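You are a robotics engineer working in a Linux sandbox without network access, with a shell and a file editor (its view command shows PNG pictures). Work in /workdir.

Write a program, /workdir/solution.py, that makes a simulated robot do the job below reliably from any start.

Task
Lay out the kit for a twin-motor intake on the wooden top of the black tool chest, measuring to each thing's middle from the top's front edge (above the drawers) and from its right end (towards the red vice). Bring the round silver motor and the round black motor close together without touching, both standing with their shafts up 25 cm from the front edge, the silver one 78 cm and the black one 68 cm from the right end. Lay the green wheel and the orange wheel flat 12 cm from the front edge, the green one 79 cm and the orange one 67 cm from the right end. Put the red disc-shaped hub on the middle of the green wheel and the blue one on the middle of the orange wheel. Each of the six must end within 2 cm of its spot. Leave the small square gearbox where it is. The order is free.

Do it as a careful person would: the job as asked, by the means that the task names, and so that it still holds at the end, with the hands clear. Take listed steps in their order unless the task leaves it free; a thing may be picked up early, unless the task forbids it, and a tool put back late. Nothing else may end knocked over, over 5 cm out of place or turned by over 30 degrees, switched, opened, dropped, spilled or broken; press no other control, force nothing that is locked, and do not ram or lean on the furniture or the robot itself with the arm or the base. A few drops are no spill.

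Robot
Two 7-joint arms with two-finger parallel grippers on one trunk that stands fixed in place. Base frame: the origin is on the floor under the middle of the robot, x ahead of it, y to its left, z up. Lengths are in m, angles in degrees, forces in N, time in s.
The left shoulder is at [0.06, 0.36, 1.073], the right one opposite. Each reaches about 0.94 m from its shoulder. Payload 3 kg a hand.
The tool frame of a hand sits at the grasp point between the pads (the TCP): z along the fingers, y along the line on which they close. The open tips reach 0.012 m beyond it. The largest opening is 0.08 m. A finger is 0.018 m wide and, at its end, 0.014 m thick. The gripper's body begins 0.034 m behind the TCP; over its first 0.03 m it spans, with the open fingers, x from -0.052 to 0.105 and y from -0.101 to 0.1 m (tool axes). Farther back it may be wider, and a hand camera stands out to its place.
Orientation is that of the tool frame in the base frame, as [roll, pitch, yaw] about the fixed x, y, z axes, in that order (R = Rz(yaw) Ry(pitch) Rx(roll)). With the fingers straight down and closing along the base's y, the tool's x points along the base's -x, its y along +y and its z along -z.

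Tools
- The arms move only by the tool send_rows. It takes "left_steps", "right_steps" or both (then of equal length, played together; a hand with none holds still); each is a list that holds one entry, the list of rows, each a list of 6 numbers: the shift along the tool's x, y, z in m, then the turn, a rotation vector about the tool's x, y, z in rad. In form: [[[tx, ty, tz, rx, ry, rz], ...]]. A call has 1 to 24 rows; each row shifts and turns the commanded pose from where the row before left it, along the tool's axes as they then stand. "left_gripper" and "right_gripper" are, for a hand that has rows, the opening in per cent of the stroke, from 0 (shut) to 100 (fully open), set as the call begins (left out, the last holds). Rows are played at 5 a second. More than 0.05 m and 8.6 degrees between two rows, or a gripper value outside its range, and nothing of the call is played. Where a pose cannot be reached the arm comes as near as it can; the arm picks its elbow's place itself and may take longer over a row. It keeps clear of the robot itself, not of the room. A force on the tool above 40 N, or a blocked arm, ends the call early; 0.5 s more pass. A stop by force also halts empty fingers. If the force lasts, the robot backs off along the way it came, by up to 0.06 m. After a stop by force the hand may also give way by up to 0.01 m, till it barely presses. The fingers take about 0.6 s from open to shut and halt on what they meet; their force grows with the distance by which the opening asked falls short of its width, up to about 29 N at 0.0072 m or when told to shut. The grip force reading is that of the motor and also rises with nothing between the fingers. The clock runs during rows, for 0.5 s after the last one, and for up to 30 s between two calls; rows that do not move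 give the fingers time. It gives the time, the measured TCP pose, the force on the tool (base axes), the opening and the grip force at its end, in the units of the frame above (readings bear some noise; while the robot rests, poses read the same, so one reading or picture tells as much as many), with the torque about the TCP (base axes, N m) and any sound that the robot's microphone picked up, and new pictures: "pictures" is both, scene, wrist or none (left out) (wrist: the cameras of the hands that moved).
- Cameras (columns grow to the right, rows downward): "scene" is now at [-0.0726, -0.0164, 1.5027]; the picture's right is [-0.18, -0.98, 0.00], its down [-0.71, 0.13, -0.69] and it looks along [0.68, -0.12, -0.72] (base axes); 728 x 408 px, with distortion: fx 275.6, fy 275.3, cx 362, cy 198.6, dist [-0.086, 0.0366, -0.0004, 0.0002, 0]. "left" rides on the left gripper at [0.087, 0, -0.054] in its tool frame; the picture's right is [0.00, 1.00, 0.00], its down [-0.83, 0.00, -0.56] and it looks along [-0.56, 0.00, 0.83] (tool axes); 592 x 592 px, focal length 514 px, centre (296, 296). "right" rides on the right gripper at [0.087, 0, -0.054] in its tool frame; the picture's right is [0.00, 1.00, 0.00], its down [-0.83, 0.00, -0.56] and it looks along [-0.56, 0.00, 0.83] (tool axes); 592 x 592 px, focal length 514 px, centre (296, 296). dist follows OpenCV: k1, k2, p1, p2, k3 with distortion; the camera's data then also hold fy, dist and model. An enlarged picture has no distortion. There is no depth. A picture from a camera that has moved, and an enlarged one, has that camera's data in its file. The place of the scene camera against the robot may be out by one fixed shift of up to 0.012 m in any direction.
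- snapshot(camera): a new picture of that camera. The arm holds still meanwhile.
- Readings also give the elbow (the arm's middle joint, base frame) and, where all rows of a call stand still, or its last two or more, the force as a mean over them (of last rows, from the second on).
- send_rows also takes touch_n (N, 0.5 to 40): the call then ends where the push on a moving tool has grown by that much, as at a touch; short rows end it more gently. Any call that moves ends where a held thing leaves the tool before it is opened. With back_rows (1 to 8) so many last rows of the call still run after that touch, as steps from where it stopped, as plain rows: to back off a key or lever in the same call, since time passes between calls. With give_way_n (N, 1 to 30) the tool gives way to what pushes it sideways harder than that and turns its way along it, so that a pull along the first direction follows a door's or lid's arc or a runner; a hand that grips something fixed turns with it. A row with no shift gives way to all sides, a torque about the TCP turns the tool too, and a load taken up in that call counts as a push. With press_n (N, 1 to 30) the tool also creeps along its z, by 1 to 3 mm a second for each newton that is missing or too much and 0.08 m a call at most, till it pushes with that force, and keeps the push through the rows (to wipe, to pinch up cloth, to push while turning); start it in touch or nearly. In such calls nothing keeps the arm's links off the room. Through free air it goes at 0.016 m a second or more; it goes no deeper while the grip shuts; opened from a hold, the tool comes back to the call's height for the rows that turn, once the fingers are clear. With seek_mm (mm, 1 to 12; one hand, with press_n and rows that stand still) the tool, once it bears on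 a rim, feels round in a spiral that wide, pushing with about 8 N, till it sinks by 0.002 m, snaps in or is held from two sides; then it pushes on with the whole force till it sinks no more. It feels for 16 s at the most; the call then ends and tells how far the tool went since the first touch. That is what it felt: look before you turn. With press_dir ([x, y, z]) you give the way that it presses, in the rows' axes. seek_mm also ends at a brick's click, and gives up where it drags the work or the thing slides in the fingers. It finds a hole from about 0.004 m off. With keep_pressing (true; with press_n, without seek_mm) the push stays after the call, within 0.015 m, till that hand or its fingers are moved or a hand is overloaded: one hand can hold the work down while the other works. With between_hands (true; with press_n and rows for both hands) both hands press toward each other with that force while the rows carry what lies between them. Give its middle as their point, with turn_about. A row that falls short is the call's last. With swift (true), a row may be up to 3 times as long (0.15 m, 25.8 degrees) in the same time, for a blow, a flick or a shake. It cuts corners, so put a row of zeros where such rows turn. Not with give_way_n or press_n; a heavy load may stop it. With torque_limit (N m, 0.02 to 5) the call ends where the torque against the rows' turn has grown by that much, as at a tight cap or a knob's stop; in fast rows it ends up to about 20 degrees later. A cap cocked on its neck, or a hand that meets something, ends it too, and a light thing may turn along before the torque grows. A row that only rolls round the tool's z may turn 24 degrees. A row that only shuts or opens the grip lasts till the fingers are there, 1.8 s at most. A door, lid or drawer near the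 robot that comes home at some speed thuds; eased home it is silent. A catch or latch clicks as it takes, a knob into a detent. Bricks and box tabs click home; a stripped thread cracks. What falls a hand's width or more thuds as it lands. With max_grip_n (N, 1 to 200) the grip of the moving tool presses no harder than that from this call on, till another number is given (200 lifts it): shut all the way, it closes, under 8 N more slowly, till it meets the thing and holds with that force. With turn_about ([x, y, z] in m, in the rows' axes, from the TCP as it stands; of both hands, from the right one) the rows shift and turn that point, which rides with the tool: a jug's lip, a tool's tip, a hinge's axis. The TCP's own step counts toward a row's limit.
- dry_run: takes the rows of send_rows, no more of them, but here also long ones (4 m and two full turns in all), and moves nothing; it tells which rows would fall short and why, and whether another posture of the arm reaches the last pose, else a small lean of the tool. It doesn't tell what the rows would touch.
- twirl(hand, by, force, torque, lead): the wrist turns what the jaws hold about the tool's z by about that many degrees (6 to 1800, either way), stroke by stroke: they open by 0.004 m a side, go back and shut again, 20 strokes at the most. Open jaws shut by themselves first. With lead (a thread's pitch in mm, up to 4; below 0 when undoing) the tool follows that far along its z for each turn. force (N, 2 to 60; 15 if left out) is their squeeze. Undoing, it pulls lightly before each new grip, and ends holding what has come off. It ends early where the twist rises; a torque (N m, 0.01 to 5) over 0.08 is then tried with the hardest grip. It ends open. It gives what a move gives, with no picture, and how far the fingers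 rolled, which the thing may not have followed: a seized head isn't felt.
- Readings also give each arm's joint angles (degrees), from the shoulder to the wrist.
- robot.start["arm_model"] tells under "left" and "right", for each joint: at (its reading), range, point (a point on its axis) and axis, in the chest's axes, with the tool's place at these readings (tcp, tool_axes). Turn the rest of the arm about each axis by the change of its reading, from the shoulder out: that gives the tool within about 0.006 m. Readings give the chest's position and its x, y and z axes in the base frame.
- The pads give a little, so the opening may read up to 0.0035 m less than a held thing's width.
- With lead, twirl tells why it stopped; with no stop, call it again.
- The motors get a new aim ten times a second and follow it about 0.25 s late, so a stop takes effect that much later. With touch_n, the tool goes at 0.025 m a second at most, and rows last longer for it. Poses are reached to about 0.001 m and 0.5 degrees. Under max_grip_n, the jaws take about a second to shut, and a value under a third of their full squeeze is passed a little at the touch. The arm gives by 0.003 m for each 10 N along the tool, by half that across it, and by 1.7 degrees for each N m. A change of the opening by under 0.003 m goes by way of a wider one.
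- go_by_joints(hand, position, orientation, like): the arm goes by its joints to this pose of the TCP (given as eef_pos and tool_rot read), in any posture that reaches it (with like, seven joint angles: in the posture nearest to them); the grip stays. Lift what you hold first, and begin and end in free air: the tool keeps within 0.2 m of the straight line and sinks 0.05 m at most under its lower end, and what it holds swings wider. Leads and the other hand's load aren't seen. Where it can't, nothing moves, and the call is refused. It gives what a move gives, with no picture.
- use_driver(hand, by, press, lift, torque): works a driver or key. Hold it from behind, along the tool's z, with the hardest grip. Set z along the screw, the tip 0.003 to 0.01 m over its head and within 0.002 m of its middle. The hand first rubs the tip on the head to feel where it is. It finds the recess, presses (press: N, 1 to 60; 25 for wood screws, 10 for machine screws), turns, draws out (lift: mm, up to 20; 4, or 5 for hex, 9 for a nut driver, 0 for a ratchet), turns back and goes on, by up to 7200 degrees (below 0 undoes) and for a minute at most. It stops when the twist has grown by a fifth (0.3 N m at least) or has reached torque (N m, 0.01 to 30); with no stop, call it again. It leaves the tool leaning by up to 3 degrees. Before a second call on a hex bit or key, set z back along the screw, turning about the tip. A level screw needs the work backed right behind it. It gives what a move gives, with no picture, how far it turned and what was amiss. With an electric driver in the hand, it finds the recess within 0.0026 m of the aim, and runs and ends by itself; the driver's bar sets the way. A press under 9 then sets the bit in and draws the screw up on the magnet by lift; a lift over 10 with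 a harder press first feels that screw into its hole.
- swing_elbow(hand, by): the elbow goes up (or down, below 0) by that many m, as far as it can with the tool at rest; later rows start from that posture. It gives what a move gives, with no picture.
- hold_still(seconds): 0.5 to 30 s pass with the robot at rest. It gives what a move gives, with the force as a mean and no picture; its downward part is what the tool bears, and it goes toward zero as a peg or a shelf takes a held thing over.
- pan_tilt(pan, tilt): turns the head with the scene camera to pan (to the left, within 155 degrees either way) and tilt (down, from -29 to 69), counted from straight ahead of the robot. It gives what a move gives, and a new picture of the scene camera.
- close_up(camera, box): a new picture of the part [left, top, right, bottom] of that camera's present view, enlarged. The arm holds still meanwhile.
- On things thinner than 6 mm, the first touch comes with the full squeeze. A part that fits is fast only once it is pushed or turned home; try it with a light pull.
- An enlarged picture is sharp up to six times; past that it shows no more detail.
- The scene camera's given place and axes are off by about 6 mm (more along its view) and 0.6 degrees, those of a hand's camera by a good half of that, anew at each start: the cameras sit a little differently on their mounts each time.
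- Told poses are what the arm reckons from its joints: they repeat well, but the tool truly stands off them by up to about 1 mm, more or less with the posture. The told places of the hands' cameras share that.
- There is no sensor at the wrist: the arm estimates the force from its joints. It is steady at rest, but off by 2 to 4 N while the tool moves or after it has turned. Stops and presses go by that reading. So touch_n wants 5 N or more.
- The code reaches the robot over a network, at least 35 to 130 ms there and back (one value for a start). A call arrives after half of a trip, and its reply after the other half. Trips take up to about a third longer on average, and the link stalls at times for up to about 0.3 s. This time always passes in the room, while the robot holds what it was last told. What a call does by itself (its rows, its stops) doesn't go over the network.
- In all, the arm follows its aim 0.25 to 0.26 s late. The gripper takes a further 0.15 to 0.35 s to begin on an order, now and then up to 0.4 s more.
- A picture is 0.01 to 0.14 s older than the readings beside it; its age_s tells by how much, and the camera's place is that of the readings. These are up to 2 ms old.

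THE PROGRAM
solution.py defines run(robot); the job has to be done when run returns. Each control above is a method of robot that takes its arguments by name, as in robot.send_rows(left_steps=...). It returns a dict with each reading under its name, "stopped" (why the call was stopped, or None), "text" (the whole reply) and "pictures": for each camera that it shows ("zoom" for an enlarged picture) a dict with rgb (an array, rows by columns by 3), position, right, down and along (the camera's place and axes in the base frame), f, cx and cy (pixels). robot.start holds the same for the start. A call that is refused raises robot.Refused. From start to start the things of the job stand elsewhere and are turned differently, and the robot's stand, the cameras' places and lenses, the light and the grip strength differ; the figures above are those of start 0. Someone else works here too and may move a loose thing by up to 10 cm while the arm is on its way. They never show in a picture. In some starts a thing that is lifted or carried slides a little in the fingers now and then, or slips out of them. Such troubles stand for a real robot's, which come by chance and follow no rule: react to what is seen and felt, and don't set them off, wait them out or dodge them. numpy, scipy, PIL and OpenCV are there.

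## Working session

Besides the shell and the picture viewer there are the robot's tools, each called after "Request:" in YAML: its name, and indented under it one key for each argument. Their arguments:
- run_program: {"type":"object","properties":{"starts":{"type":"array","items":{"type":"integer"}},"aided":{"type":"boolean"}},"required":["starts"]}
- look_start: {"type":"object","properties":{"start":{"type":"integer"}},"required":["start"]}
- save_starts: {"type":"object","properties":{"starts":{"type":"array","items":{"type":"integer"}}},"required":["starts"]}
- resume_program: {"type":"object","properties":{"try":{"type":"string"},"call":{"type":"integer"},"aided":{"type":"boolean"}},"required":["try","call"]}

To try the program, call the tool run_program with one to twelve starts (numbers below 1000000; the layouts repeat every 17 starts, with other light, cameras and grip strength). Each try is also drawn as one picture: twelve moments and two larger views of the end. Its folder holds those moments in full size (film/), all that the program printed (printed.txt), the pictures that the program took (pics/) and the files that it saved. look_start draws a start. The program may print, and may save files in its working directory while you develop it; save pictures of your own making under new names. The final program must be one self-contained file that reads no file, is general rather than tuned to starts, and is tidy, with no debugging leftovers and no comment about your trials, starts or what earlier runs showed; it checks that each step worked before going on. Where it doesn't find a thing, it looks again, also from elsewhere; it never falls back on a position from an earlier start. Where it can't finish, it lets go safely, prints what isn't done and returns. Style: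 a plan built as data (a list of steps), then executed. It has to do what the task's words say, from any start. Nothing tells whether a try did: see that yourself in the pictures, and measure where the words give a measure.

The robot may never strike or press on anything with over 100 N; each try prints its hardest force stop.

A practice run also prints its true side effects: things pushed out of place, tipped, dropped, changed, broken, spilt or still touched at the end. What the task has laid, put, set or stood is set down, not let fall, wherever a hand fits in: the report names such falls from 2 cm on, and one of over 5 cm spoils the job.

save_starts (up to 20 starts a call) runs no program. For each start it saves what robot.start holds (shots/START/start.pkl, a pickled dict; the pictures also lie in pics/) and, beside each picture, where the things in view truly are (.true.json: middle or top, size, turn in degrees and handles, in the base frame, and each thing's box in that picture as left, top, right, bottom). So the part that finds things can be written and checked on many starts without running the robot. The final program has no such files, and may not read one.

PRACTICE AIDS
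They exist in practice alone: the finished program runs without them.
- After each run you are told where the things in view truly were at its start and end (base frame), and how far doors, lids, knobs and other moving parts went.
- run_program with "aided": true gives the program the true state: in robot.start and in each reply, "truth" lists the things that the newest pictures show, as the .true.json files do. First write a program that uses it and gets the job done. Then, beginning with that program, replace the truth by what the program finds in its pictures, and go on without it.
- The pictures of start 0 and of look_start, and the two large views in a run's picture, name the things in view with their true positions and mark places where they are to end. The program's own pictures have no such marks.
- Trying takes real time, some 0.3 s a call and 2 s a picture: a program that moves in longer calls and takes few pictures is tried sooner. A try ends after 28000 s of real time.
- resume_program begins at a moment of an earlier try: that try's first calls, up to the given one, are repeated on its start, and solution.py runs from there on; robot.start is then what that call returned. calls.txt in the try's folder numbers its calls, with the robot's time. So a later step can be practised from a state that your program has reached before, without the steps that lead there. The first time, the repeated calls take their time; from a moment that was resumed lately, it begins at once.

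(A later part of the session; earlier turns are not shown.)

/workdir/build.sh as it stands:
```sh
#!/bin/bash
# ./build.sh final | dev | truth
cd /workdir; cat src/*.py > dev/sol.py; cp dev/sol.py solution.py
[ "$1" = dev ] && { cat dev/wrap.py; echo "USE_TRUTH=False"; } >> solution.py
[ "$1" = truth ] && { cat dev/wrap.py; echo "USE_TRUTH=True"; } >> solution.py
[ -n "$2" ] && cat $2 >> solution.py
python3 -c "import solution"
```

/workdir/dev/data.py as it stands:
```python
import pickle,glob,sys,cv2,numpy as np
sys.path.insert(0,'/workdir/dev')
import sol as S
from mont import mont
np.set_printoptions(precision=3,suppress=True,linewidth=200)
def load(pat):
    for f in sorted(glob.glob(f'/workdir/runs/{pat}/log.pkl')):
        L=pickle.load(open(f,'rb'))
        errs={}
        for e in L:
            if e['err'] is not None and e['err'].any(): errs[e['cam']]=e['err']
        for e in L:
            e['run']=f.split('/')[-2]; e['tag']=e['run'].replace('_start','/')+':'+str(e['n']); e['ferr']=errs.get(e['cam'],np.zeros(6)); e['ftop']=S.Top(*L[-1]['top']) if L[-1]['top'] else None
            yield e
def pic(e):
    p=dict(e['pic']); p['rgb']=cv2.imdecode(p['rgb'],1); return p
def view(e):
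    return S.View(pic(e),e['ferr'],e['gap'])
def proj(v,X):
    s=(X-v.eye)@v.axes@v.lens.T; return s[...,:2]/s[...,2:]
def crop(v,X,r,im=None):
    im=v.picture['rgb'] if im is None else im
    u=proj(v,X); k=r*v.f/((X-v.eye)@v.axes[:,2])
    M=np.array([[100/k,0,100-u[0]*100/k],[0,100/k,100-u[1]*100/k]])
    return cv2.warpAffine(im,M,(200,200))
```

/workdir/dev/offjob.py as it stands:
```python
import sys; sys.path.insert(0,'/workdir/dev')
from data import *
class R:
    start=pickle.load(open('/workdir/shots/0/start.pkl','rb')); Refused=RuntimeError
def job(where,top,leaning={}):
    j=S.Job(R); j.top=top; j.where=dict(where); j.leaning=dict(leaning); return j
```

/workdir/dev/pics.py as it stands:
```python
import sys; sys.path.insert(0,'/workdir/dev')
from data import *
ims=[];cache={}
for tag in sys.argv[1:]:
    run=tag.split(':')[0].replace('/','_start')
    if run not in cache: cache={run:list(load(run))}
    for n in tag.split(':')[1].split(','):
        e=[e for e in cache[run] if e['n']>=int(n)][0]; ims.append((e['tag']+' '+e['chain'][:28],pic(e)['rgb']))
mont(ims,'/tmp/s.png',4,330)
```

```bash
cd /workdir && sed -n 530,552p runs/018_start6/trace.txt | sed -E 's/q\[[^]]*\]//' | cut -c1-210; echo; sed -n 425,530p runs/018_start6/trace.txt | grep -A1 "view<" | cut -c1-200 | grep -v "^--" | sed -E 's/ \[[^]]*\]//g' | paste - - | cut -c1-190 | head -24; python3 dev/pics.py 018/6:313,319,400,417
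```

```text
404 view<look_at<locate<lay snapshot
      saw silver motor [-1.9, 0.8, 0.8] 1.00
405 move<swing<travel<look_at<locate<lay l t822.6 [0.6498, 0.0899, 1.2024] [-179.8, -34.2, -24.3] F[-0.4, 0.3, 0.1] g0.08 0.0   
406 view<look_at<locate<lay snapshot
      saw green wheel [-0.8, 0.8, 0.8] 0.86; orange wheel [-1.9, 0.5, 0.8] 1.00; red hub [-2.6, 4.8, 3.8] 1.00; blue hub [-1.8, -0.1, 0.8] 1.00
407 move<swing<travel<approach<carry<lay l t827.9 [0.6873, 0.0715, 1.1358] [-179.8, 0.0, 107.2] F[-0.2, -0.3, 1.3] g0.08 0.1   
408 move<approach<carry<lay l t831.3 [0.6876, 0.072, 1.0759] [-179.9, 0.0, 107.2] F[1.3, 0.1, -1.2] g0.08 0.1   
409 feel_towards<grip<carry<lay l t835.0 [0.6875, 0.072, 1.0135] [179.7, 0.0, 107.1] F[-1.7, 0.9, 1.2] g0.08 0.0   
410 set_fingers<grip<carry<lay l t836.7 [0.6875, 0.072, 1.0134] [179.6, 0.0, 107.5] F[-1.9, 0.7, 1.1] g0.0566 25.9   
411 move<carry<lay l t838.7 [0.6874, 0.0722, 1.0468] [-179.9, -0.1, 107.5] F[-1.1, 1.0, 0.1] g0.0566 26.1   
      TRUE red hub [0.69, 0.067, 0.992, 30.0] -> [0.69, 0.067, 1.025, 30.0]
412 move<carry<lay l t843.5 [0.663, 0.2907, 1.0292] [-179.8, 0.1, 125.2] F[-1.1, 1.1, -1.4] g0.0566 26.4   
      TRUE red hub [0.69, 0.067, 1.025, 30.0] -> [0.667, 0.287, 1.008, 30.0]
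413 feel_towards<let_go<carry<lay l t845.3 [0.6636, 0.2911, 1.0079] [-180.0, 0.3, 125.2] F[-0.5, 0.5, 4.7] g0.0566 26.1   
      TRUE red hub [0.667, 0.287, 1.008, 30.0] -> [0.667, 0.288, 0.992, 18.0]
414 set_fingers<let_go<carry<lay l t846.2 [0.6632, 0.2912, 1.008] [-179.9, 0.3, 125.2] F[0.9, 0.4, 1.2] g0.0659 0.1  stopped in row 1 (left hand): the force on the tool passed its limit a 
      TRUE red hub [0.667, 0.288, 0.992, 18.0] -> [0.668, 0.289, 0.995, 0.0]
415 rise<let_go<carry<lay l t848.1 [0.6635, 0.2911, 1.0376] [-179.9, 0.4, 125.3] F[-0.1, -0.8, 0.5] g0.0616 0.0   
416 rise<let_go<carry<lay l t850.1 [0.663, 0.2911, 1.1357] [-179.9, 0.3, 125.2] F[0.6, -1.7, 1.3] g0.0616 0.0   
417 move<swing<travel<look_at<locate<lay l t854.7 [0.6215, 0.296, 1.2027] [-179.7, -34.6, -6.4] F[0.1, -0.2, 0.9] g0.0616 0.0   
418 set_fingers<travel<look_at<locate<lay l t855.8 [0.6215, 0.296, 1.2027] [-179.8, -34.6, -6.4] F[0.2, -0.2, 0.9] g0.08 0.0   
419 view<look_at<locate<lay snapshot
      saw red hub [-1.4, 0.6, 0.8] 1.00

329 view<approach<carry<_scr snapshot	      saw red hub 1.00
334 view<look_at<locate<approach<carry<_scr snapshot	      saw green wheel 0.88; orange wheel 1.00; red hub 1.00; blue hub 1.00
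339 view<approach<carry<_scr snapshot	      saw red hub 1.00
344 view<look_at<locate<approach<carry<_scr snapshot	      saw green wheel 0.88; orange wheel 1.00; red hub 1.00; blue hub 1.00
349 view<approach<carry<_scr snapshot	      saw red hub 1.00
354 view<look_at<locate<approach<carry<_scr snapshot	      saw green wheel 0.88; orange wheel 1.00; red hub 1.00; blue hub 1.00
356 view<look_at<inspect snapshot	      saw green wheel 0.88; orange wheel 0.68; red hub 1.00; blue hub 0.67; gearbox 1.00; black motor [-2.2, 0.9, 
358 view<look_at<inspect snapshot	      saw green wheel 0.88; orange wheel 1.00; red hub 1.00; blue hub 1.00; silver motor 0.46; black motor [-1.9, 1
361 view<look_at<sweep<survey snapshot	      saw 
363 view<look_at<sweep<survey snapshot	      saw green wheel 0.59; orange wheel 0.96; red hub 1.00; blue hub 1.00; gearbox 1.00; silver motor [-1.0, 0.6,
366 view<look_at<locate<lay snapshot	      saw gearbox 1.00; silver motor 1.00
369 view<approach<carry<lay snapshot	      saw gearbox 1.00; silver motor 1.00
380 view<look_at<locate<lay snapshot	      saw green wheel 0.62; gearbox 1.00; black motor 0.93; silver motor 1.00
382 view<look_at<locate<lay snapshot	      saw orange wheel 0.71; red hub 1.00; blue hub 0.78; silver motor 0.68; black motor 1.00
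384 view<look_at<locate<lay snapshot	      saw green wheel 0.88; orange wheel 1.00; red hub 1.00; blue hub 1.00
386 view<look_at<locate<lay snapshot	      saw orange wheel 1.00; red hub 1.00; blue hub 1.00; black motor 0.74
388 view<look_at<locate<lay<lay snapshot	      saw green wheel 0.88; orange wheel 1.00; red hub 1.00; blue hub 1.00
390 view<look_at<locate<lay snapshot	      saw green wheel 0.86; orange wheel 1.00; red hub 1.00; blue hub 1.00; silver motor 0.92
393 view<approach<carry<lay snapshot	      saw gearbox 1.00; silver motor 1.00
404 view<look_at<locate<lay snapshot	
```

View /tmp/s.png

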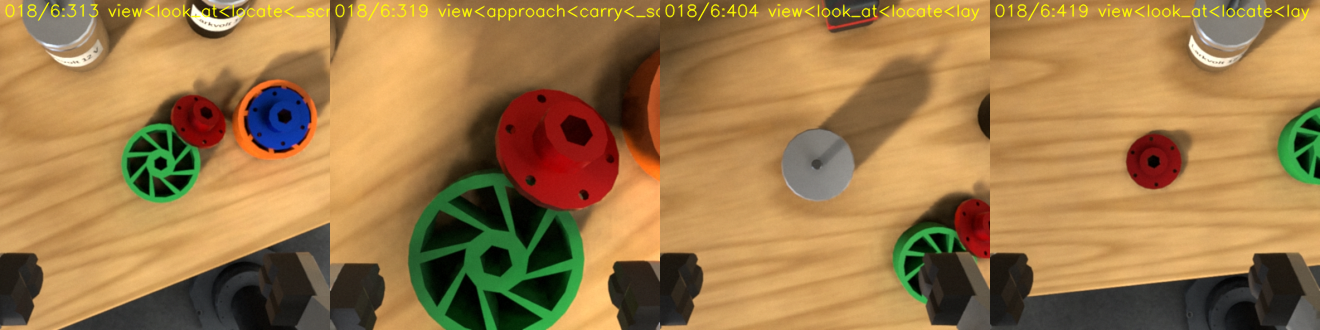

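```bash
cd /workdir && ./build.sh final && cat dev/simplan.py
```

```text
import sys,json,time; sys.path.insert(0,'/workdir/dev')
from offjob import *
from multiprocessing import Pool
def one(seed):
    s=seed%79; rng=np.random.default_rng(seed)
    T=json.load(open(f'/workdir/shots/{s}/pics/000_scene.true.json'))['things']
    t=[t for t in T if 'top' in t][0]; f=t['yaw']+90
    top=S.Top(np.array(t['top'])-0.31*S.level(f)-0.74*S.level(f+90),f)
    P=[np.array(x['centre'][:2]+[.995]) for x in T if x['name'] in('motor','intake wheel','wheel hub')]
    if len(P)<6: return None
    j=job(dict(zip(S.KIT,P)),top,{n:False for n in S.THINGS})
    g=[np.array(x['centre'][:2]+[.995]) for x in T if x['name']=='gearbox']
    j.where['gearbox']=g[0] if g else top.point(rng.uniform(.72,.85),rng.uniform(.39,.44))
    victim=S.KIT[rng.integers(6)]; out=[]
    for n in S.KIT*2:
        for it in range(8):
            if j.off_spot(n)<.009: break
            if n==victim:
                victim=None
                for _ in range(200):
                    p=j.where[n]+rng.uniform(.06,.1)*S.level(rng.uniform(0,360))
                    if top.holds(p,j.shape(n).radius) and all(S.apart(p,q)>j.shape(n).radius+j.shape(o).radius+.005 for o,q in j.where.items() if o!=n): j.where[n]=p; break
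            try: part,goal=j.next_move(n)
            except S.Trouble as e:
                return seed,'FAIL',n,j.where[n].round(3),'reach %.3f'%min(S.apart(a.shoulder,j.where[n]) for a in j.arms.values()),sorted((round(float(S.apart(j.where[n],q)),3),o) for o,q in j.where.items() if o!=n)[:2]
            arm,pick,place=j.plan_transfer(part,goal); r=j.plan_route(part,arm,pick,place)
            hang=j.shape(part).tip_height+S.tip_drop(pick.axes); h=max(p.point[2] for p in r)-hang-.995
            if part!=n: out.append(f'aside {part} for {n}')
            if h>(.045 if part in S.HUBS else .02): out.append(f'{part} high {h:.3f} {len(r)}')
            j.where[part]=goal
    return (seed,out) if out else 0
if __name__=='__main__':
    with Pool(2) as p: Z=p.map(one,range(int(sys.argv[1]),int(sys.argv[2])))
    print(sum(z is not None for z in Z),'cases')
    for z in Z:
        if z: print(z)
```

```bash
cd /workdir && time timeout 570 python3 dev/simplan.py 1000 1500
```

```text
500 cases
(1175, ['aside orange wheel for green wheel'])
(1279, ['aside black motor for blue hub'])
(1404, ['orange wheel high 0.034 50'])
real	5m9.210s
user	10m11.733s
sys	0m0.183s
```

```bash
cd /workdir && cmp solution.py keep/sol_017.py && wc -l solution.py && grep -n -i "open(\|pickle\|truth\|debug\|trial\|TODO" solution.py
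```

```text
1151 solution.py
495:    trials = (view.eye + distance * middle - (low + high) / 2 * UP
497:    return trials[np.minimum(np.abs(misses(view.eye, rays, tier, trials)), 0.005).sum(1).argmin()]
```

Request:
run_program:
  starts: [2040,2041,2042,2043,2044,2045,2046,2047,2048,2049,2050,2051]

```text
start 2040: the program ran to its end; ended at 318 s after 169 calls; force stops 0; side effects: none; picture: runs/019_start2040/film.png
truly, at the start (base frame, m): motor middle [0.85, 0.169, 1.042], turned 0.0 degrees; tool chest top top [0.85, 0.02, 0.995], turned -90.0 degrees; motor middle [0.836, -0.199, 1.042], turned -79.0 degrees; intake wheel middle [0.749, 0.156, 1.007], turned 132.0 degrees; intake wheel middle [0.752, -0.388, 1.007], turned 49.0 degrees; wheel hub middle [0.632, 0.254, 1.004], turned -84.0 degrees; wheel hub middle [0.595, -0.394, 1.004], turned 46.0 degrees
truly, at the end (base frame, m): motor middle [0.794, 0.061, 1.042], turned -11.0 degrees; tool chest top top [0.85, 0.02, 0.995], turned -90.0 degrees; motor middle [0.793, -0.039, 1.042], turned -55.0 degrees; intake wheel middle [0.663, 0.071, 1.007], turned 123.0 degrees; intake wheel middle [0.663, -0.049, 1.007], turned 78.0 degrees; wheel hub middle [0.665, 0.071, 1.029], turned -99.0 degrees; wheel hub middle [0.663, -0.049, 1.029], turned 76.0 degrees
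truly, parts that move: drill bits drawer slides from 0 (shut) to 408 (open) mm: 0 at the start, 0 to 0 on the way, 0 at the end; screwdrivers drawer slides from 0 (shut) to 408 (open) mm: 0 at the start, 0 to 0 on the way, 0 at the end; wrenches drawer slides from 0 (shut) to 408 (open) mm: 0 at the start, 0 to 0 on the way, 0 at the end
Done: the silver motor lies 1 mm from its spot
Done: the black motor lies 1 mm from its spot
Done: the green wheel lies 0 mm from its spot
Done: the orange wheel lies 0 mm from its spot
Done: the red hub lies 2 mm from its spot
Done: the blue hub lies 1 mm from its spot

start 2041: the program ran to its end; ended at 337 s after 173 calls; force stops 0; side effects: none; picture: runs/019_start2041/film.png
truly, at the start (base frame, m): motor middle [0.837, 0.268, 1.042], turned 94.0 degrees; tool chest top top [0.85, 0.07, 0.995], turned -90.0 degrees; motor middle [0.809, -0.184, 1.042], turned 71.0 degrees; intake wheel middle [0.646, 0.057, 1.007], turned 1.0 degrees; intake wheel middle [0.666, -0.081, 1.007], turned 92.0 degrees; wheel hub middle [0.586, 0.298, 1.004], turned -75.0 degrees; wheel hub middle [0.59, -0.341, 1.004], turned -117.0 degrees
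truly, at the end (base frame, m): motor middle [0.794, 0.11, 1.042], turned 82.0 degrees; tool chest top top [0.85, 0.07, 0.995], turned -90.0 degrees; motor middle [0.792, 0.011, 1.042], turned 84.0 degrees; intake wheel middle [0.662, 0.121, 1.007], turned 7.0 degrees; intake wheel middle [0.661, 0.001, 1.007], turned 98.0 degrees; wheel hub middle [0.662, 0.121, 1.029], turned -90.0 degrees; wheel hub middle [0.66, 0.001, 1.029], turned -82.0 degrees
truly, parts that move: drill bits drawer slides from 0 (shut) to 408 (open) mm: 0 at the start, 0 to 0 on the way, 0 at the end; screwdrivers drawer slides from 0 (shut) to 408 (open) mm: 0 at the start, 0 to 0 on the way, 0 at the end; wrenches drawer slides from 0 (shut) to 408 (open) mm: 0 at the start, 0 to 0 on the way, 0 at the end
Done: the silver motor lies 1 mm from its spot
Done: the black motor lies 2 mm from its spot
Done: the green wheel lies 1 mm from its spot
Done: the orange wheel lies 2 mm from its spot
Done: the red hub lies 1 mm from its spot
Done: the blue hub lies 2 mm from its spot

start 2042: the program ran to its end; ended at 372 s after 201 calls; force stops 0; side effects: none; picture: runs/019_start2042/film.png
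truly, at the start (base frame, m): motor middle [0.868, 0.174, 1.042], turned 146.0 degrees; tool chest top top [0.85, -0.03, 0.995], turned -90.0 degrees; motor middle [0.828, -0.258, 1.042], turned 30.0 degrees; intake wheel middle [0.743, 0.269, 1.007], turned -61.0 degrees; intake wheel middle [0.706, -0.19, 1.007], turned -91.0 degrees; wheel hub middle [0.729, 0.128, 1.004], turned 174.0 degrees; wheel hub middle [0.643, -0.422, 1.004], turned 118.0 degrees
truly, at the end (base frame, m): motor middle [0.789, 0.012, 1.042], turned 134.0 degrees; tool chest top top [0.85, -0.03, 0.995], turned -90.0 degrees; motor middle [0.789, -0.088, 1.042], turned 55.0 degrees; intake wheel middle [0.659, 0.023, 1.007], turned -83.0 degrees; intake wheel middle [0.66, -0.099, 1.007], turned -82.0 degrees; wheel hub middle [0.659, 0.022, 1.029], turned 164.0 degrees; wheel hub middle [0.659, -0.099, 1.029], turned 160.0 degrees
truly, parts that move: drill bits drawer slides from 0 (shut) to 408 (open) mm: 0 at the start, 0 to 0 on the way, 0 at the end; screwdrivers drawer slides from 0 (shut) to 408 (open) mm: 0 at the start, 0 to 0 on the way, 0 at the end; wrenches drawer slides from 0 (shut) to 408 (open) mm: 0 at the start, 0 to 0 on the way, 0 at the end
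Moving the blue hub: the right hand didn't get there (stopped in row 15 (right hand): the held thing left the tool; the commanded pose is now the measured one); looking again
Moving the blue hub: the right hand didn't get there (stopped in row 8 (right hand): the held thing left the tool; the commanded pose is now the measured one); looking again
Done: the silver motor lies 3 mm from its spot
Done: the black motor lies 2 mm from its spot
Done: the green wheel lies 2 mm from its spot
Done: the orange wheel lies 1 mm from its spot
Done: the red hub lies 0 mm from its spot
Done: the blue hub lies 0 mm from its spot

start 2043: the program ran to its end; ended at 350 s after 183 calls; force stops 0; side effects: none; picture: runs/019_start2043/film.png
truly, at the start (base frame, m): motor middle [0.841, 0.136, 1.042], turned 99.0 degrees; tool chest top top [0.85, 0.02, 0.995], turned -90.0 degrees; motor middle [0.832, -0.197, 1.042], turned 32.0 degrees; intake wheel middle [0.74, 0.214, 1.007], turned 166.0 degrees; intake wheel middle [0.734, -0.313, 1.007], turned -146.0 degrees; wheel hub middle [0.67, 0.379, 1.004], turned -62.0 degrees; wheel hub middle [0.63, -0.427, 1.004], turned 167.0 degrees
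truly, at the end (base frame, m): motor middle [0.791, 0.063, 1.042], turned 93.0 degrees; tool chest top top [0.85, 0.02, 0.995], turned -90.0 degrees; motor middle [0.793, -0.038, 1.042], turned 56.0 degrees; intake wheel middle [0.661, 0.072, 1.007], turned 153.0 degrees; intake wheel middle [0.664, -0.048, 1.007], turned -123.0 degrees; wheel hub middle [0.66, 0.072, 1.029], turned -90.0 degrees; wheel hub middle [0.665, -0.047, 1.029], turned -162.0 degrees
truly, parts that move: drill bits drawer slides from 0 (shut) to 408 (open) mm: 0 at the start, 0 to 0 on the way, 0 at the end; screwdrivers drawer slides from 0 (shut) to 408 (open) mm: 0 at the start, 0 to 0 on the way, 0 at the end; wrenches drawer slides from 0 (shut) to 408 (open) mm: 0 at the start, 0 to 0 on the way, 0 at the end
Done: the silver motor lies 3 mm from its spot
Done: the black motor lies 0 mm from its spot
Done: the green wheel lies 1 mm from its spot
Done: the orange wheel lies 2 mm from its spot
Done: the red hub lies 1 mm from its spot
Done: the blue hub lies 1 mm from its spot

start 2044: the program ran to its end; ended at 320 s after 172 calls; force stops 0; side effects: none; picture: runs/019_start2044/film.png
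truly, at the start (base frame, m): motor middle [0.82, 0.373, 1.042], turned -96.0 degrees; tool chest top top [0.85, 0.07, 0.995], turned -90.0 degrees; motor middle [0.843, -0.146, 1.042], turned -119.0 degrees; intake wheel middle [0.674, 0.202, 1.007], turned 22.0 degrees; intake wheel middle [0.719, -0.223, 1.007], turned 126.0 degrees; wheel hub middle [0.598, 0.354, 1.004], turned -170.0 degrees; wheel hub middle [0.601, -0.191, 1.004], turned 115.0 degrees
truly, at the end (base frame, m): motor middle [0.793, 0.11, 1.042], turned -116.0 degrees; tool chest top top [0.85, 0.07, 0.995], turned -90.0 degrees; motor middle [0.792, 0.011, 1.042], turned -107.0 degrees; intake wheel middle [0.663, 0.121, 1.007], turned 15.0 degrees; intake wheel middle [0.66, 0.001, 1.007], turned 146.0 degrees; wheel hub middle [0.664, 0.121, 1.029], turned 170.0 degrees; wheel hub middle [0.659, 0.001, 1.029], turned 129.0 degrees
truly, parts that move: drill bits drawer slides from 0 (shut) to 408 (open) mm: 0 at the start, 0 to 0 on the way, 0 at the end; wrenches drawer slides from 0 (shut) to 408 (open) mm: 0 at the start, 0 to 0 on the way, 0 at the end; screwdrivers drawer slides from 0 (shut) to 408 (open) mm: 0 at the start, 0 to 0 on the way, 0 at the end
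Done: the silver motor lies 1 mm from its spot
Done: the black motor lies 1 mm from its spot
Done: the green wheel lies 1 mm from its spot
Done: the orange wheel lies 2 mm from its spot
Done: the red hub lies 0 mm from its spot
Done: the blue hub lies 1 mm from its spot

start 2045: the program ran to its end; ended at 336 s after 176 calls; force stops 0; side effects: none; picture: runs/019_start2045/film.png
truly, at the start (base frame, m): motor middle [0.832, 0.295, 1.042], turned 11.0 degrees; tool chest top top [0.9, 0.07, 0.995], turned -90.0 degrees; motor middle [0.829, -0.159, 1.042], turned -92.0 degrees; intake wheel middle [0.725, 0.341, 1.007], turned 163.0 degrees; intake wheel middle [0.712, -0.078, 1.007], turned 74.0 degrees; wheel hub middle [0.621, 0.449, 1.004], turned 79.0 degrees; wheel hub middle [0.643, -0.223, 1.004], turned -120.0 degrees
truly, at the end (base frame, m): motor middle [0.842, 0.112, 1.042], turned 5.0 degrees; tool chest top top [0.9, 0.07, 0.995], turned -90.0 degrees; motor middle [0.842, 0.012, 1.042], turned -81.0 degrees; intake wheel middle [0.711, 0.122, 1.007], turned 145.0 degrees; intake wheel middle [0.712, 0.001, 1.007], turned 80.0 degrees; wheel hub middle [0.711, 0.122, 1.029], turned 51.0 degrees; wheel hub middle [0.711, -0.001, 1.029], turned -105.0 degrees
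truly, parts that move: drill bits drawer slides from 0 (shut) to 408 (open) mm: 0 at the start, 0 to 0 on the way, 0 at the end; screwdrivers drawer slides from 0 (shut) to 408 (open) mm: 0 at the start, 0 to 0 on the way, 0 at the end; wrenches drawer slides from 0 (shut) to 408 (open) mm: 0 at the start, 0 to 0 on the way, 0 at the end
Done: the silver motor lies 1 mm from its spot
Done: the black motor lies 1 mm from its spot
Done: the green wheel lies 1 mm from its spot
Done: the orange wheel lies 0 mm from its spot
Done: the red hub lies 1 mm from its spot
Done: the blue hub lies 3 mm from its spot

start 2046: the program ran to its end; ended at 303 s after 167 calls; force stops 0; side effects: none; picture: runs/019_start2046/film.png
truly, at the start (base frame, m): motor middle [0.801, 0.338, 1.042], turned -90.0 degrees; tool chest top top [0.85, 0.07, 0.995], turned -90.0 degrees; motor middle [0.805, -0.18, 1.042], turned -96.0 degrees; intake wheel middle [0.66, 0.229, 1.007], turned -10.0 degrees; intake wheel middle [0.657, -0.182, 1.007], turned -75.0 degrees; wheel hub middle [0.658, 0.414, 1.004], turned 133.0 degrees; wheel hub middle [0.691, -0.354, 1.004], turned -168.0 degrees
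truly, at the end (base frame, m): motor middle [0.794, 0.11, 1.042], turned -107.0 degrees; tool chest top top [0.85, 0.07, 0.995], turned -90.0 degrees; motor middle [0.791, 0.01, 1.042], turned -74.0 degrees; intake wheel middle [0.663, 0.121, 1.007], turned -19.0 degrees; intake wheel middle [0.662, 0.0, 1.007], turned -60.0 degrees; wheel hub middle [0.665, 0.121, 1.029], turned 107.0 degrees; wheel hub middle [0.664, 0.002, 1.029], turned -137.0 degrees
truly, parts that move: drill bits drawer slides from 0 (shut) to 408 (open) mm: 0 at the start, 0 to 0 on the way, 0 at the end; wrenches drawer slides from 0 (shut) to 408 (open) mm: 0 at the start, 0 to 0 on the way, 0 at the end; screwdrivers drawer slides from 0 (shut) to 408 (open) mm: 0 at the start, 0 to 0 on the way, 0 at the end
Done: the silver motor lies 2 mm from its spot
Done: the black motor lies 2 mm from its spot
Done: the green wheel lies 2 mm from its spot
Done: the orange wheel lies 0 mm from its spot
Done: the red hub lies 2 mm from its spot
Done: the blue hub lies 2 mm from its spot

start 2047: the program ran to its end; ended at 312 s after 171 calls; force stops 0; side effects: none; picture: runs/019_start2047/film.png
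truly, at the start (base frame, m): motor middle [0.861, 0.099, 1.042], turned -26.0 degrees; tool chest top top [0.85, 0.02, 0.995], turned -90.0 degrees; motor middle [0.865, -0.226, 1.042], turned 64.0 degrees; intake wheel middle [0.754, 0.206, 1.007], turned -82.0 degrees; intake wheel middle [0.736, -0.324, 1.007], turned 114.0 degrees; wheel hub middle [0.579, 0.349, 1.004], turned 169.0 degrees; wheel hub middle [0.572, -0.402, 1.004], turned 39.0 degrees
truly, at the end (base frame, m): motor middle [0.791, 0.06, 1.042], turned -30.0 degrees; tool chest top top [0.85, 0.02, 0.995], turned -90.0 degrees; motor middle [0.791, -0.04, 1.042], turned 91.0 degrees; intake wheel middle [0.66, 0.072, 1.007], turned -96.0 degrees; intake wheel middle [0.662, -0.048, 1.007], turned 138.0 degrees; wheel hub middle [0.66, 0.07, 1.029], turned 144.0 degrees; wheel hub middle [0.662, -0.048, 1.029], turned 71.0 degrees
truly, parts that move: drill bits drawer slides from 0 (shut) to 408 (open) mm: 0 at the start, 0 to 0 on the way, 0 at the end; screwdrivers drawer slides from 0 (shut) to 408 (open) mm: 0 at the start, 0 to 0 on the way, 0 at the end; wrenches drawer slides from 0 (shut) to 408 (open) mm: 0 at the start, 0 to 0 on the way, 0 at the end
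Done: the silver motor lies 3 mm from its spot
Done: the black motor lies 3 mm from its spot
Done: the green wheel lies 1 mm from its spot
Done: the orange wheel lies 1 mm from its spot
Done: the red hub lies 1 mm from its spot
Done: the blue hub lies 0 mm from its spot

start 2048: the program ran to its end; ended at 304 s after 168 calls; force stops 0; side effects: none; picture: runs/019_start2048/film.png
truly, at the start (base frame, m): motor middle [0.835, 0.14, 1.042], turned 92.0 degrees; tool chest top top [0.85, 0.02, 0.995], turned -90.0 degrees; motor middle [0.853, -0.192, 1.042], turned -174.0 degrees; intake wheel middle [0.781, 0.277, 1.007], turned -143.0 degrees; intake wheel middle [0.742, -0.315, 1.007], turned -122.0 degrees; wheel hub middle [0.659, 0.36, 1.004], turned 57.0 degrees; wheel hub middle [0.608, -0.33, 1.004], turned -31.0 degrees
truly, at the end (base frame, m): motor middle [0.79, 0.061, 1.042], turned 85.0 degrees; tool chest top top [0.85, 0.02, 0.995], turned -90.0 degrees; motor middle [0.792, -0.039, 1.042], turned -163.0 degrees; intake wheel middle [0.659, 0.072, 1.007], turned -163.0 degrees; intake wheel middle [0.664, -0.047, 1.007], turned -107.0 degrees; wheel hub middle [0.661, 0.073, 1.029], turned 32.0 degrees; wheel hub middle [0.664, -0.046, 1.029], turned -7.0 degrees
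truly, parts that move: drill bits drawer slides from 0 (shut) to 408 (open) mm: 0 at the start, 0 to 0 on the way, 0 at the end; screwdrivers drawer slides from 0 (shut) to 408 (open) mm: 0 at the start, 0 to 0 on the way, 0 at the end; wrenches drawer slides from 0 (shut) to 408 (open) mm: 0 at the start, 0 to 0 on the way, 0 at the end
Done: the silver motor lies 1 mm from its spot
Done: the black motor lies 2 mm from its spot
Done: the green wheel lies 2 mm from its spot
Done: the orange wheel lies 4 mm from its spot
Done: the red hub lies 2 mm from its spot
Done: the blue hub lies 1 mm from its spot

start 2049: the program ran to its end; ended at 327 s after 175 calls; force stops 0; side effects: none; picture: runs/019_start2049/film.png
truly, at the start (base frame, m): motor middle [0.846, 0.25, 1.042], turned 128.0 degrees; tool chest top top [0.9, 0.02, 0.995], turned -90.0 degrees; motor middle [0.853, -0.226, 1.042], turned 82.0 degrees; intake wheel middle [0.72, 0.173, 1.007], turned 59.0 degrees; intake wheel middle [0.69, -0.349, 1.007], turned -116.0 degrees; wheel hub middle [0.699, 0.415, 1.004], turned -139.0 degrees; wheel hub middle [0.686, -0.242, 1.004], turned -52.0 degrees
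truly, at the end (base frame, m): motor middle [0.839, 0.061, 1.042], turned 114.0 degrees; tool chest top top [0.9, 0.02, 0.995], turned -90.0 degrees; motor middle [0.839, -0.039, 1.042], turned 107.0 degrees; intake wheel middle [0.709, 0.072, 1.007], turned 50.0 degrees; intake wheel middle [0.712, -0.049, 1.007], turned -91.0 degrees; wheel hub middle [0.707, 0.073, 1.029], turned -169.0 degrees; wheel hub middle [0.714, -0.049, 1.029], turned -37.0 degrees
truly, parts that move: drill bits drawer slides from 0 (shut) to 408 (open) mm: 0 at the start, 0 to 0 on the way, 0 at the end; wrenches drawer slides from 0 (shut) to 408 (open) mm: 0 at the start, 0 to 0 on the way, 0 at the end; screwdrivers drawer slides from 0 (shut) to 408 (open) mm: 0 at the start, 0 to 0 on the way, 0 at the end
Done: the silver motor lies 1 mm from its spot
Done: the black motor lies 1 mm from its spot
Done: the green wheel lies 0 mm from its spot
Done: the orange wheel lies 3 mm from its spot
Done: the red hub lies 2 mm from its spot
Done: the blue hub lies 1 mm from its spot

start 2050: the program ran to its end; ended at 267 s after 167 calls; force stops 0; side effects: none; picture: runs/019_start2050/film.png
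truly, at the start (base frame, m): motor middle [0.838, -0.316, 1.042], turned -57.0 degrees; tool chest top top [0.651, -0.552, 0.995], turned -135.0 degrees; motor middle [0.477, -0.684, 1.042], turned 87.0 degrees; intake wheel middle [0.683, -0.287, 1.007], turned -111.0 degrees; intake wheel middle [0.315, -0.633, 1.007], turned -32.0 degrees; wheel hub middle [0.651, -0.173, 1.004], turned 107.0 degrees; wheel hub middle [0.356, -0.521, 1.004], turned -130.0 degrees
truly, at the end (base frame, m): motor middle [0.639, -0.479, 1.042], turned -67.0 degrees; motor middle [0.568, -0.55, 1.042], turned 104.0 degrees; intake wheel middle [0.554, -0.382, 1.007], turned -120.0 degrees; intake wheel middle [0.467, -0.465, 1.007], turned 12.0 degrees; wheel hub middle [0.554, -0.382, 1.029], turned 87.0 degrees; wheel hub middle [0.467, -0.465, 1.029], turned -116.0 degrees
truly, parts that move: drill bits drawer slides from 0 (shut) to 408 (open) mm: 0 at the start, 0 to 0 on the way, 0 at the end; wrenches drawer slides from 0 (shut) to 408 (open) mm: 0 at the start, 0 to 0 on the way, 0 at the end; screwdrivers drawer slides from 0 (shut) to 408 (open) mm: 0 at the start, 0 to 0 on the way, 0 at the end
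Done: the silver motor lies 1 mm from its spot
Done: the black motor lies 1 mm from its spot
Done: the green wheel lies 1 mm from its spot
Done: the orange wheel lies 1 mm from its spot
Done: the red hub lies 0 mm from its spot
Done: the blue hub lies 0 mm from its spot

start 2051: the program ran to its end; ended at 338 s after 185 calls; force stops 0; side effects: none; picture: runs/019_start2051/film.png
truly, at the start (base frame, m): motor middle [0.845, 0.307, 1.042], turned 93.0 degrees; tool chest top top [0.9, 0.02, 0.995], turned -90.0 degrees; motor middle [0.824, -0.208, 1.042], turned -99.0 degrees; intake wheel middle [0.739, 0.171, 1.007], turned -99.0 degrees; intake wheel middle [0.701, -0.324, 1.007], turned 110.0 degrees; wheel hub middle [0.703, 0.36, 1.004], turned -123.0 degrees; wheel hub middle [0.684, -0.168, 1.004], turned 172.0 degrees
truly, at the end (base frame, m): motor middle [0.841, 0.06, 1.042], turned 76.0 degrees; tool chest top top [0.9, 0.02, 0.995], turned -90.0 degrees; motor middle [0.842, -0.039, 1.042], turned -77.0 degrees; intake wheel middle [0.712, 0.071, 1.007], turned -107.0 degrees; intake wheel middle [0.711, -0.048, 1.007], turned 144.0 degrees; wheel hub middle [0.712, 0.069, 1.029], turned -147.0 degrees; wheel hub middle [0.712, -0.049, 1.029], turned 180.0 degrees
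truly, parts that move: drill bits drawer slides from 0 (shut) to 408 (open) mm: 0 at the start, 0 to 0 on the way, 0 at the end; wrenches drawer slides from 0 (shut) to 408 (open) mm: 0 at the start, 0 to 0 on the way, 0 at the end; screwdrivers drawer slides from 0 (shut) to 408 (open) mm: 0 at the start, 0 to 0 on the way, 0 at the end
Moving the silver motor: the left hand didn't get there (stopped in row 15 (left hand): the held thing left the tool; the commanded pose is now the measured one); looking again
Done: the silver motor lies 0 mm from its spot
Done: the black motor lies 2 mm from its spot
Done: the green wheel lies 1 mm from its spot
Done: the orange wheel lies 1 mm from its spot
Done: the red hub lies 1 mm from its spot
Done: the blue hub lies 1 mm from its spot
```

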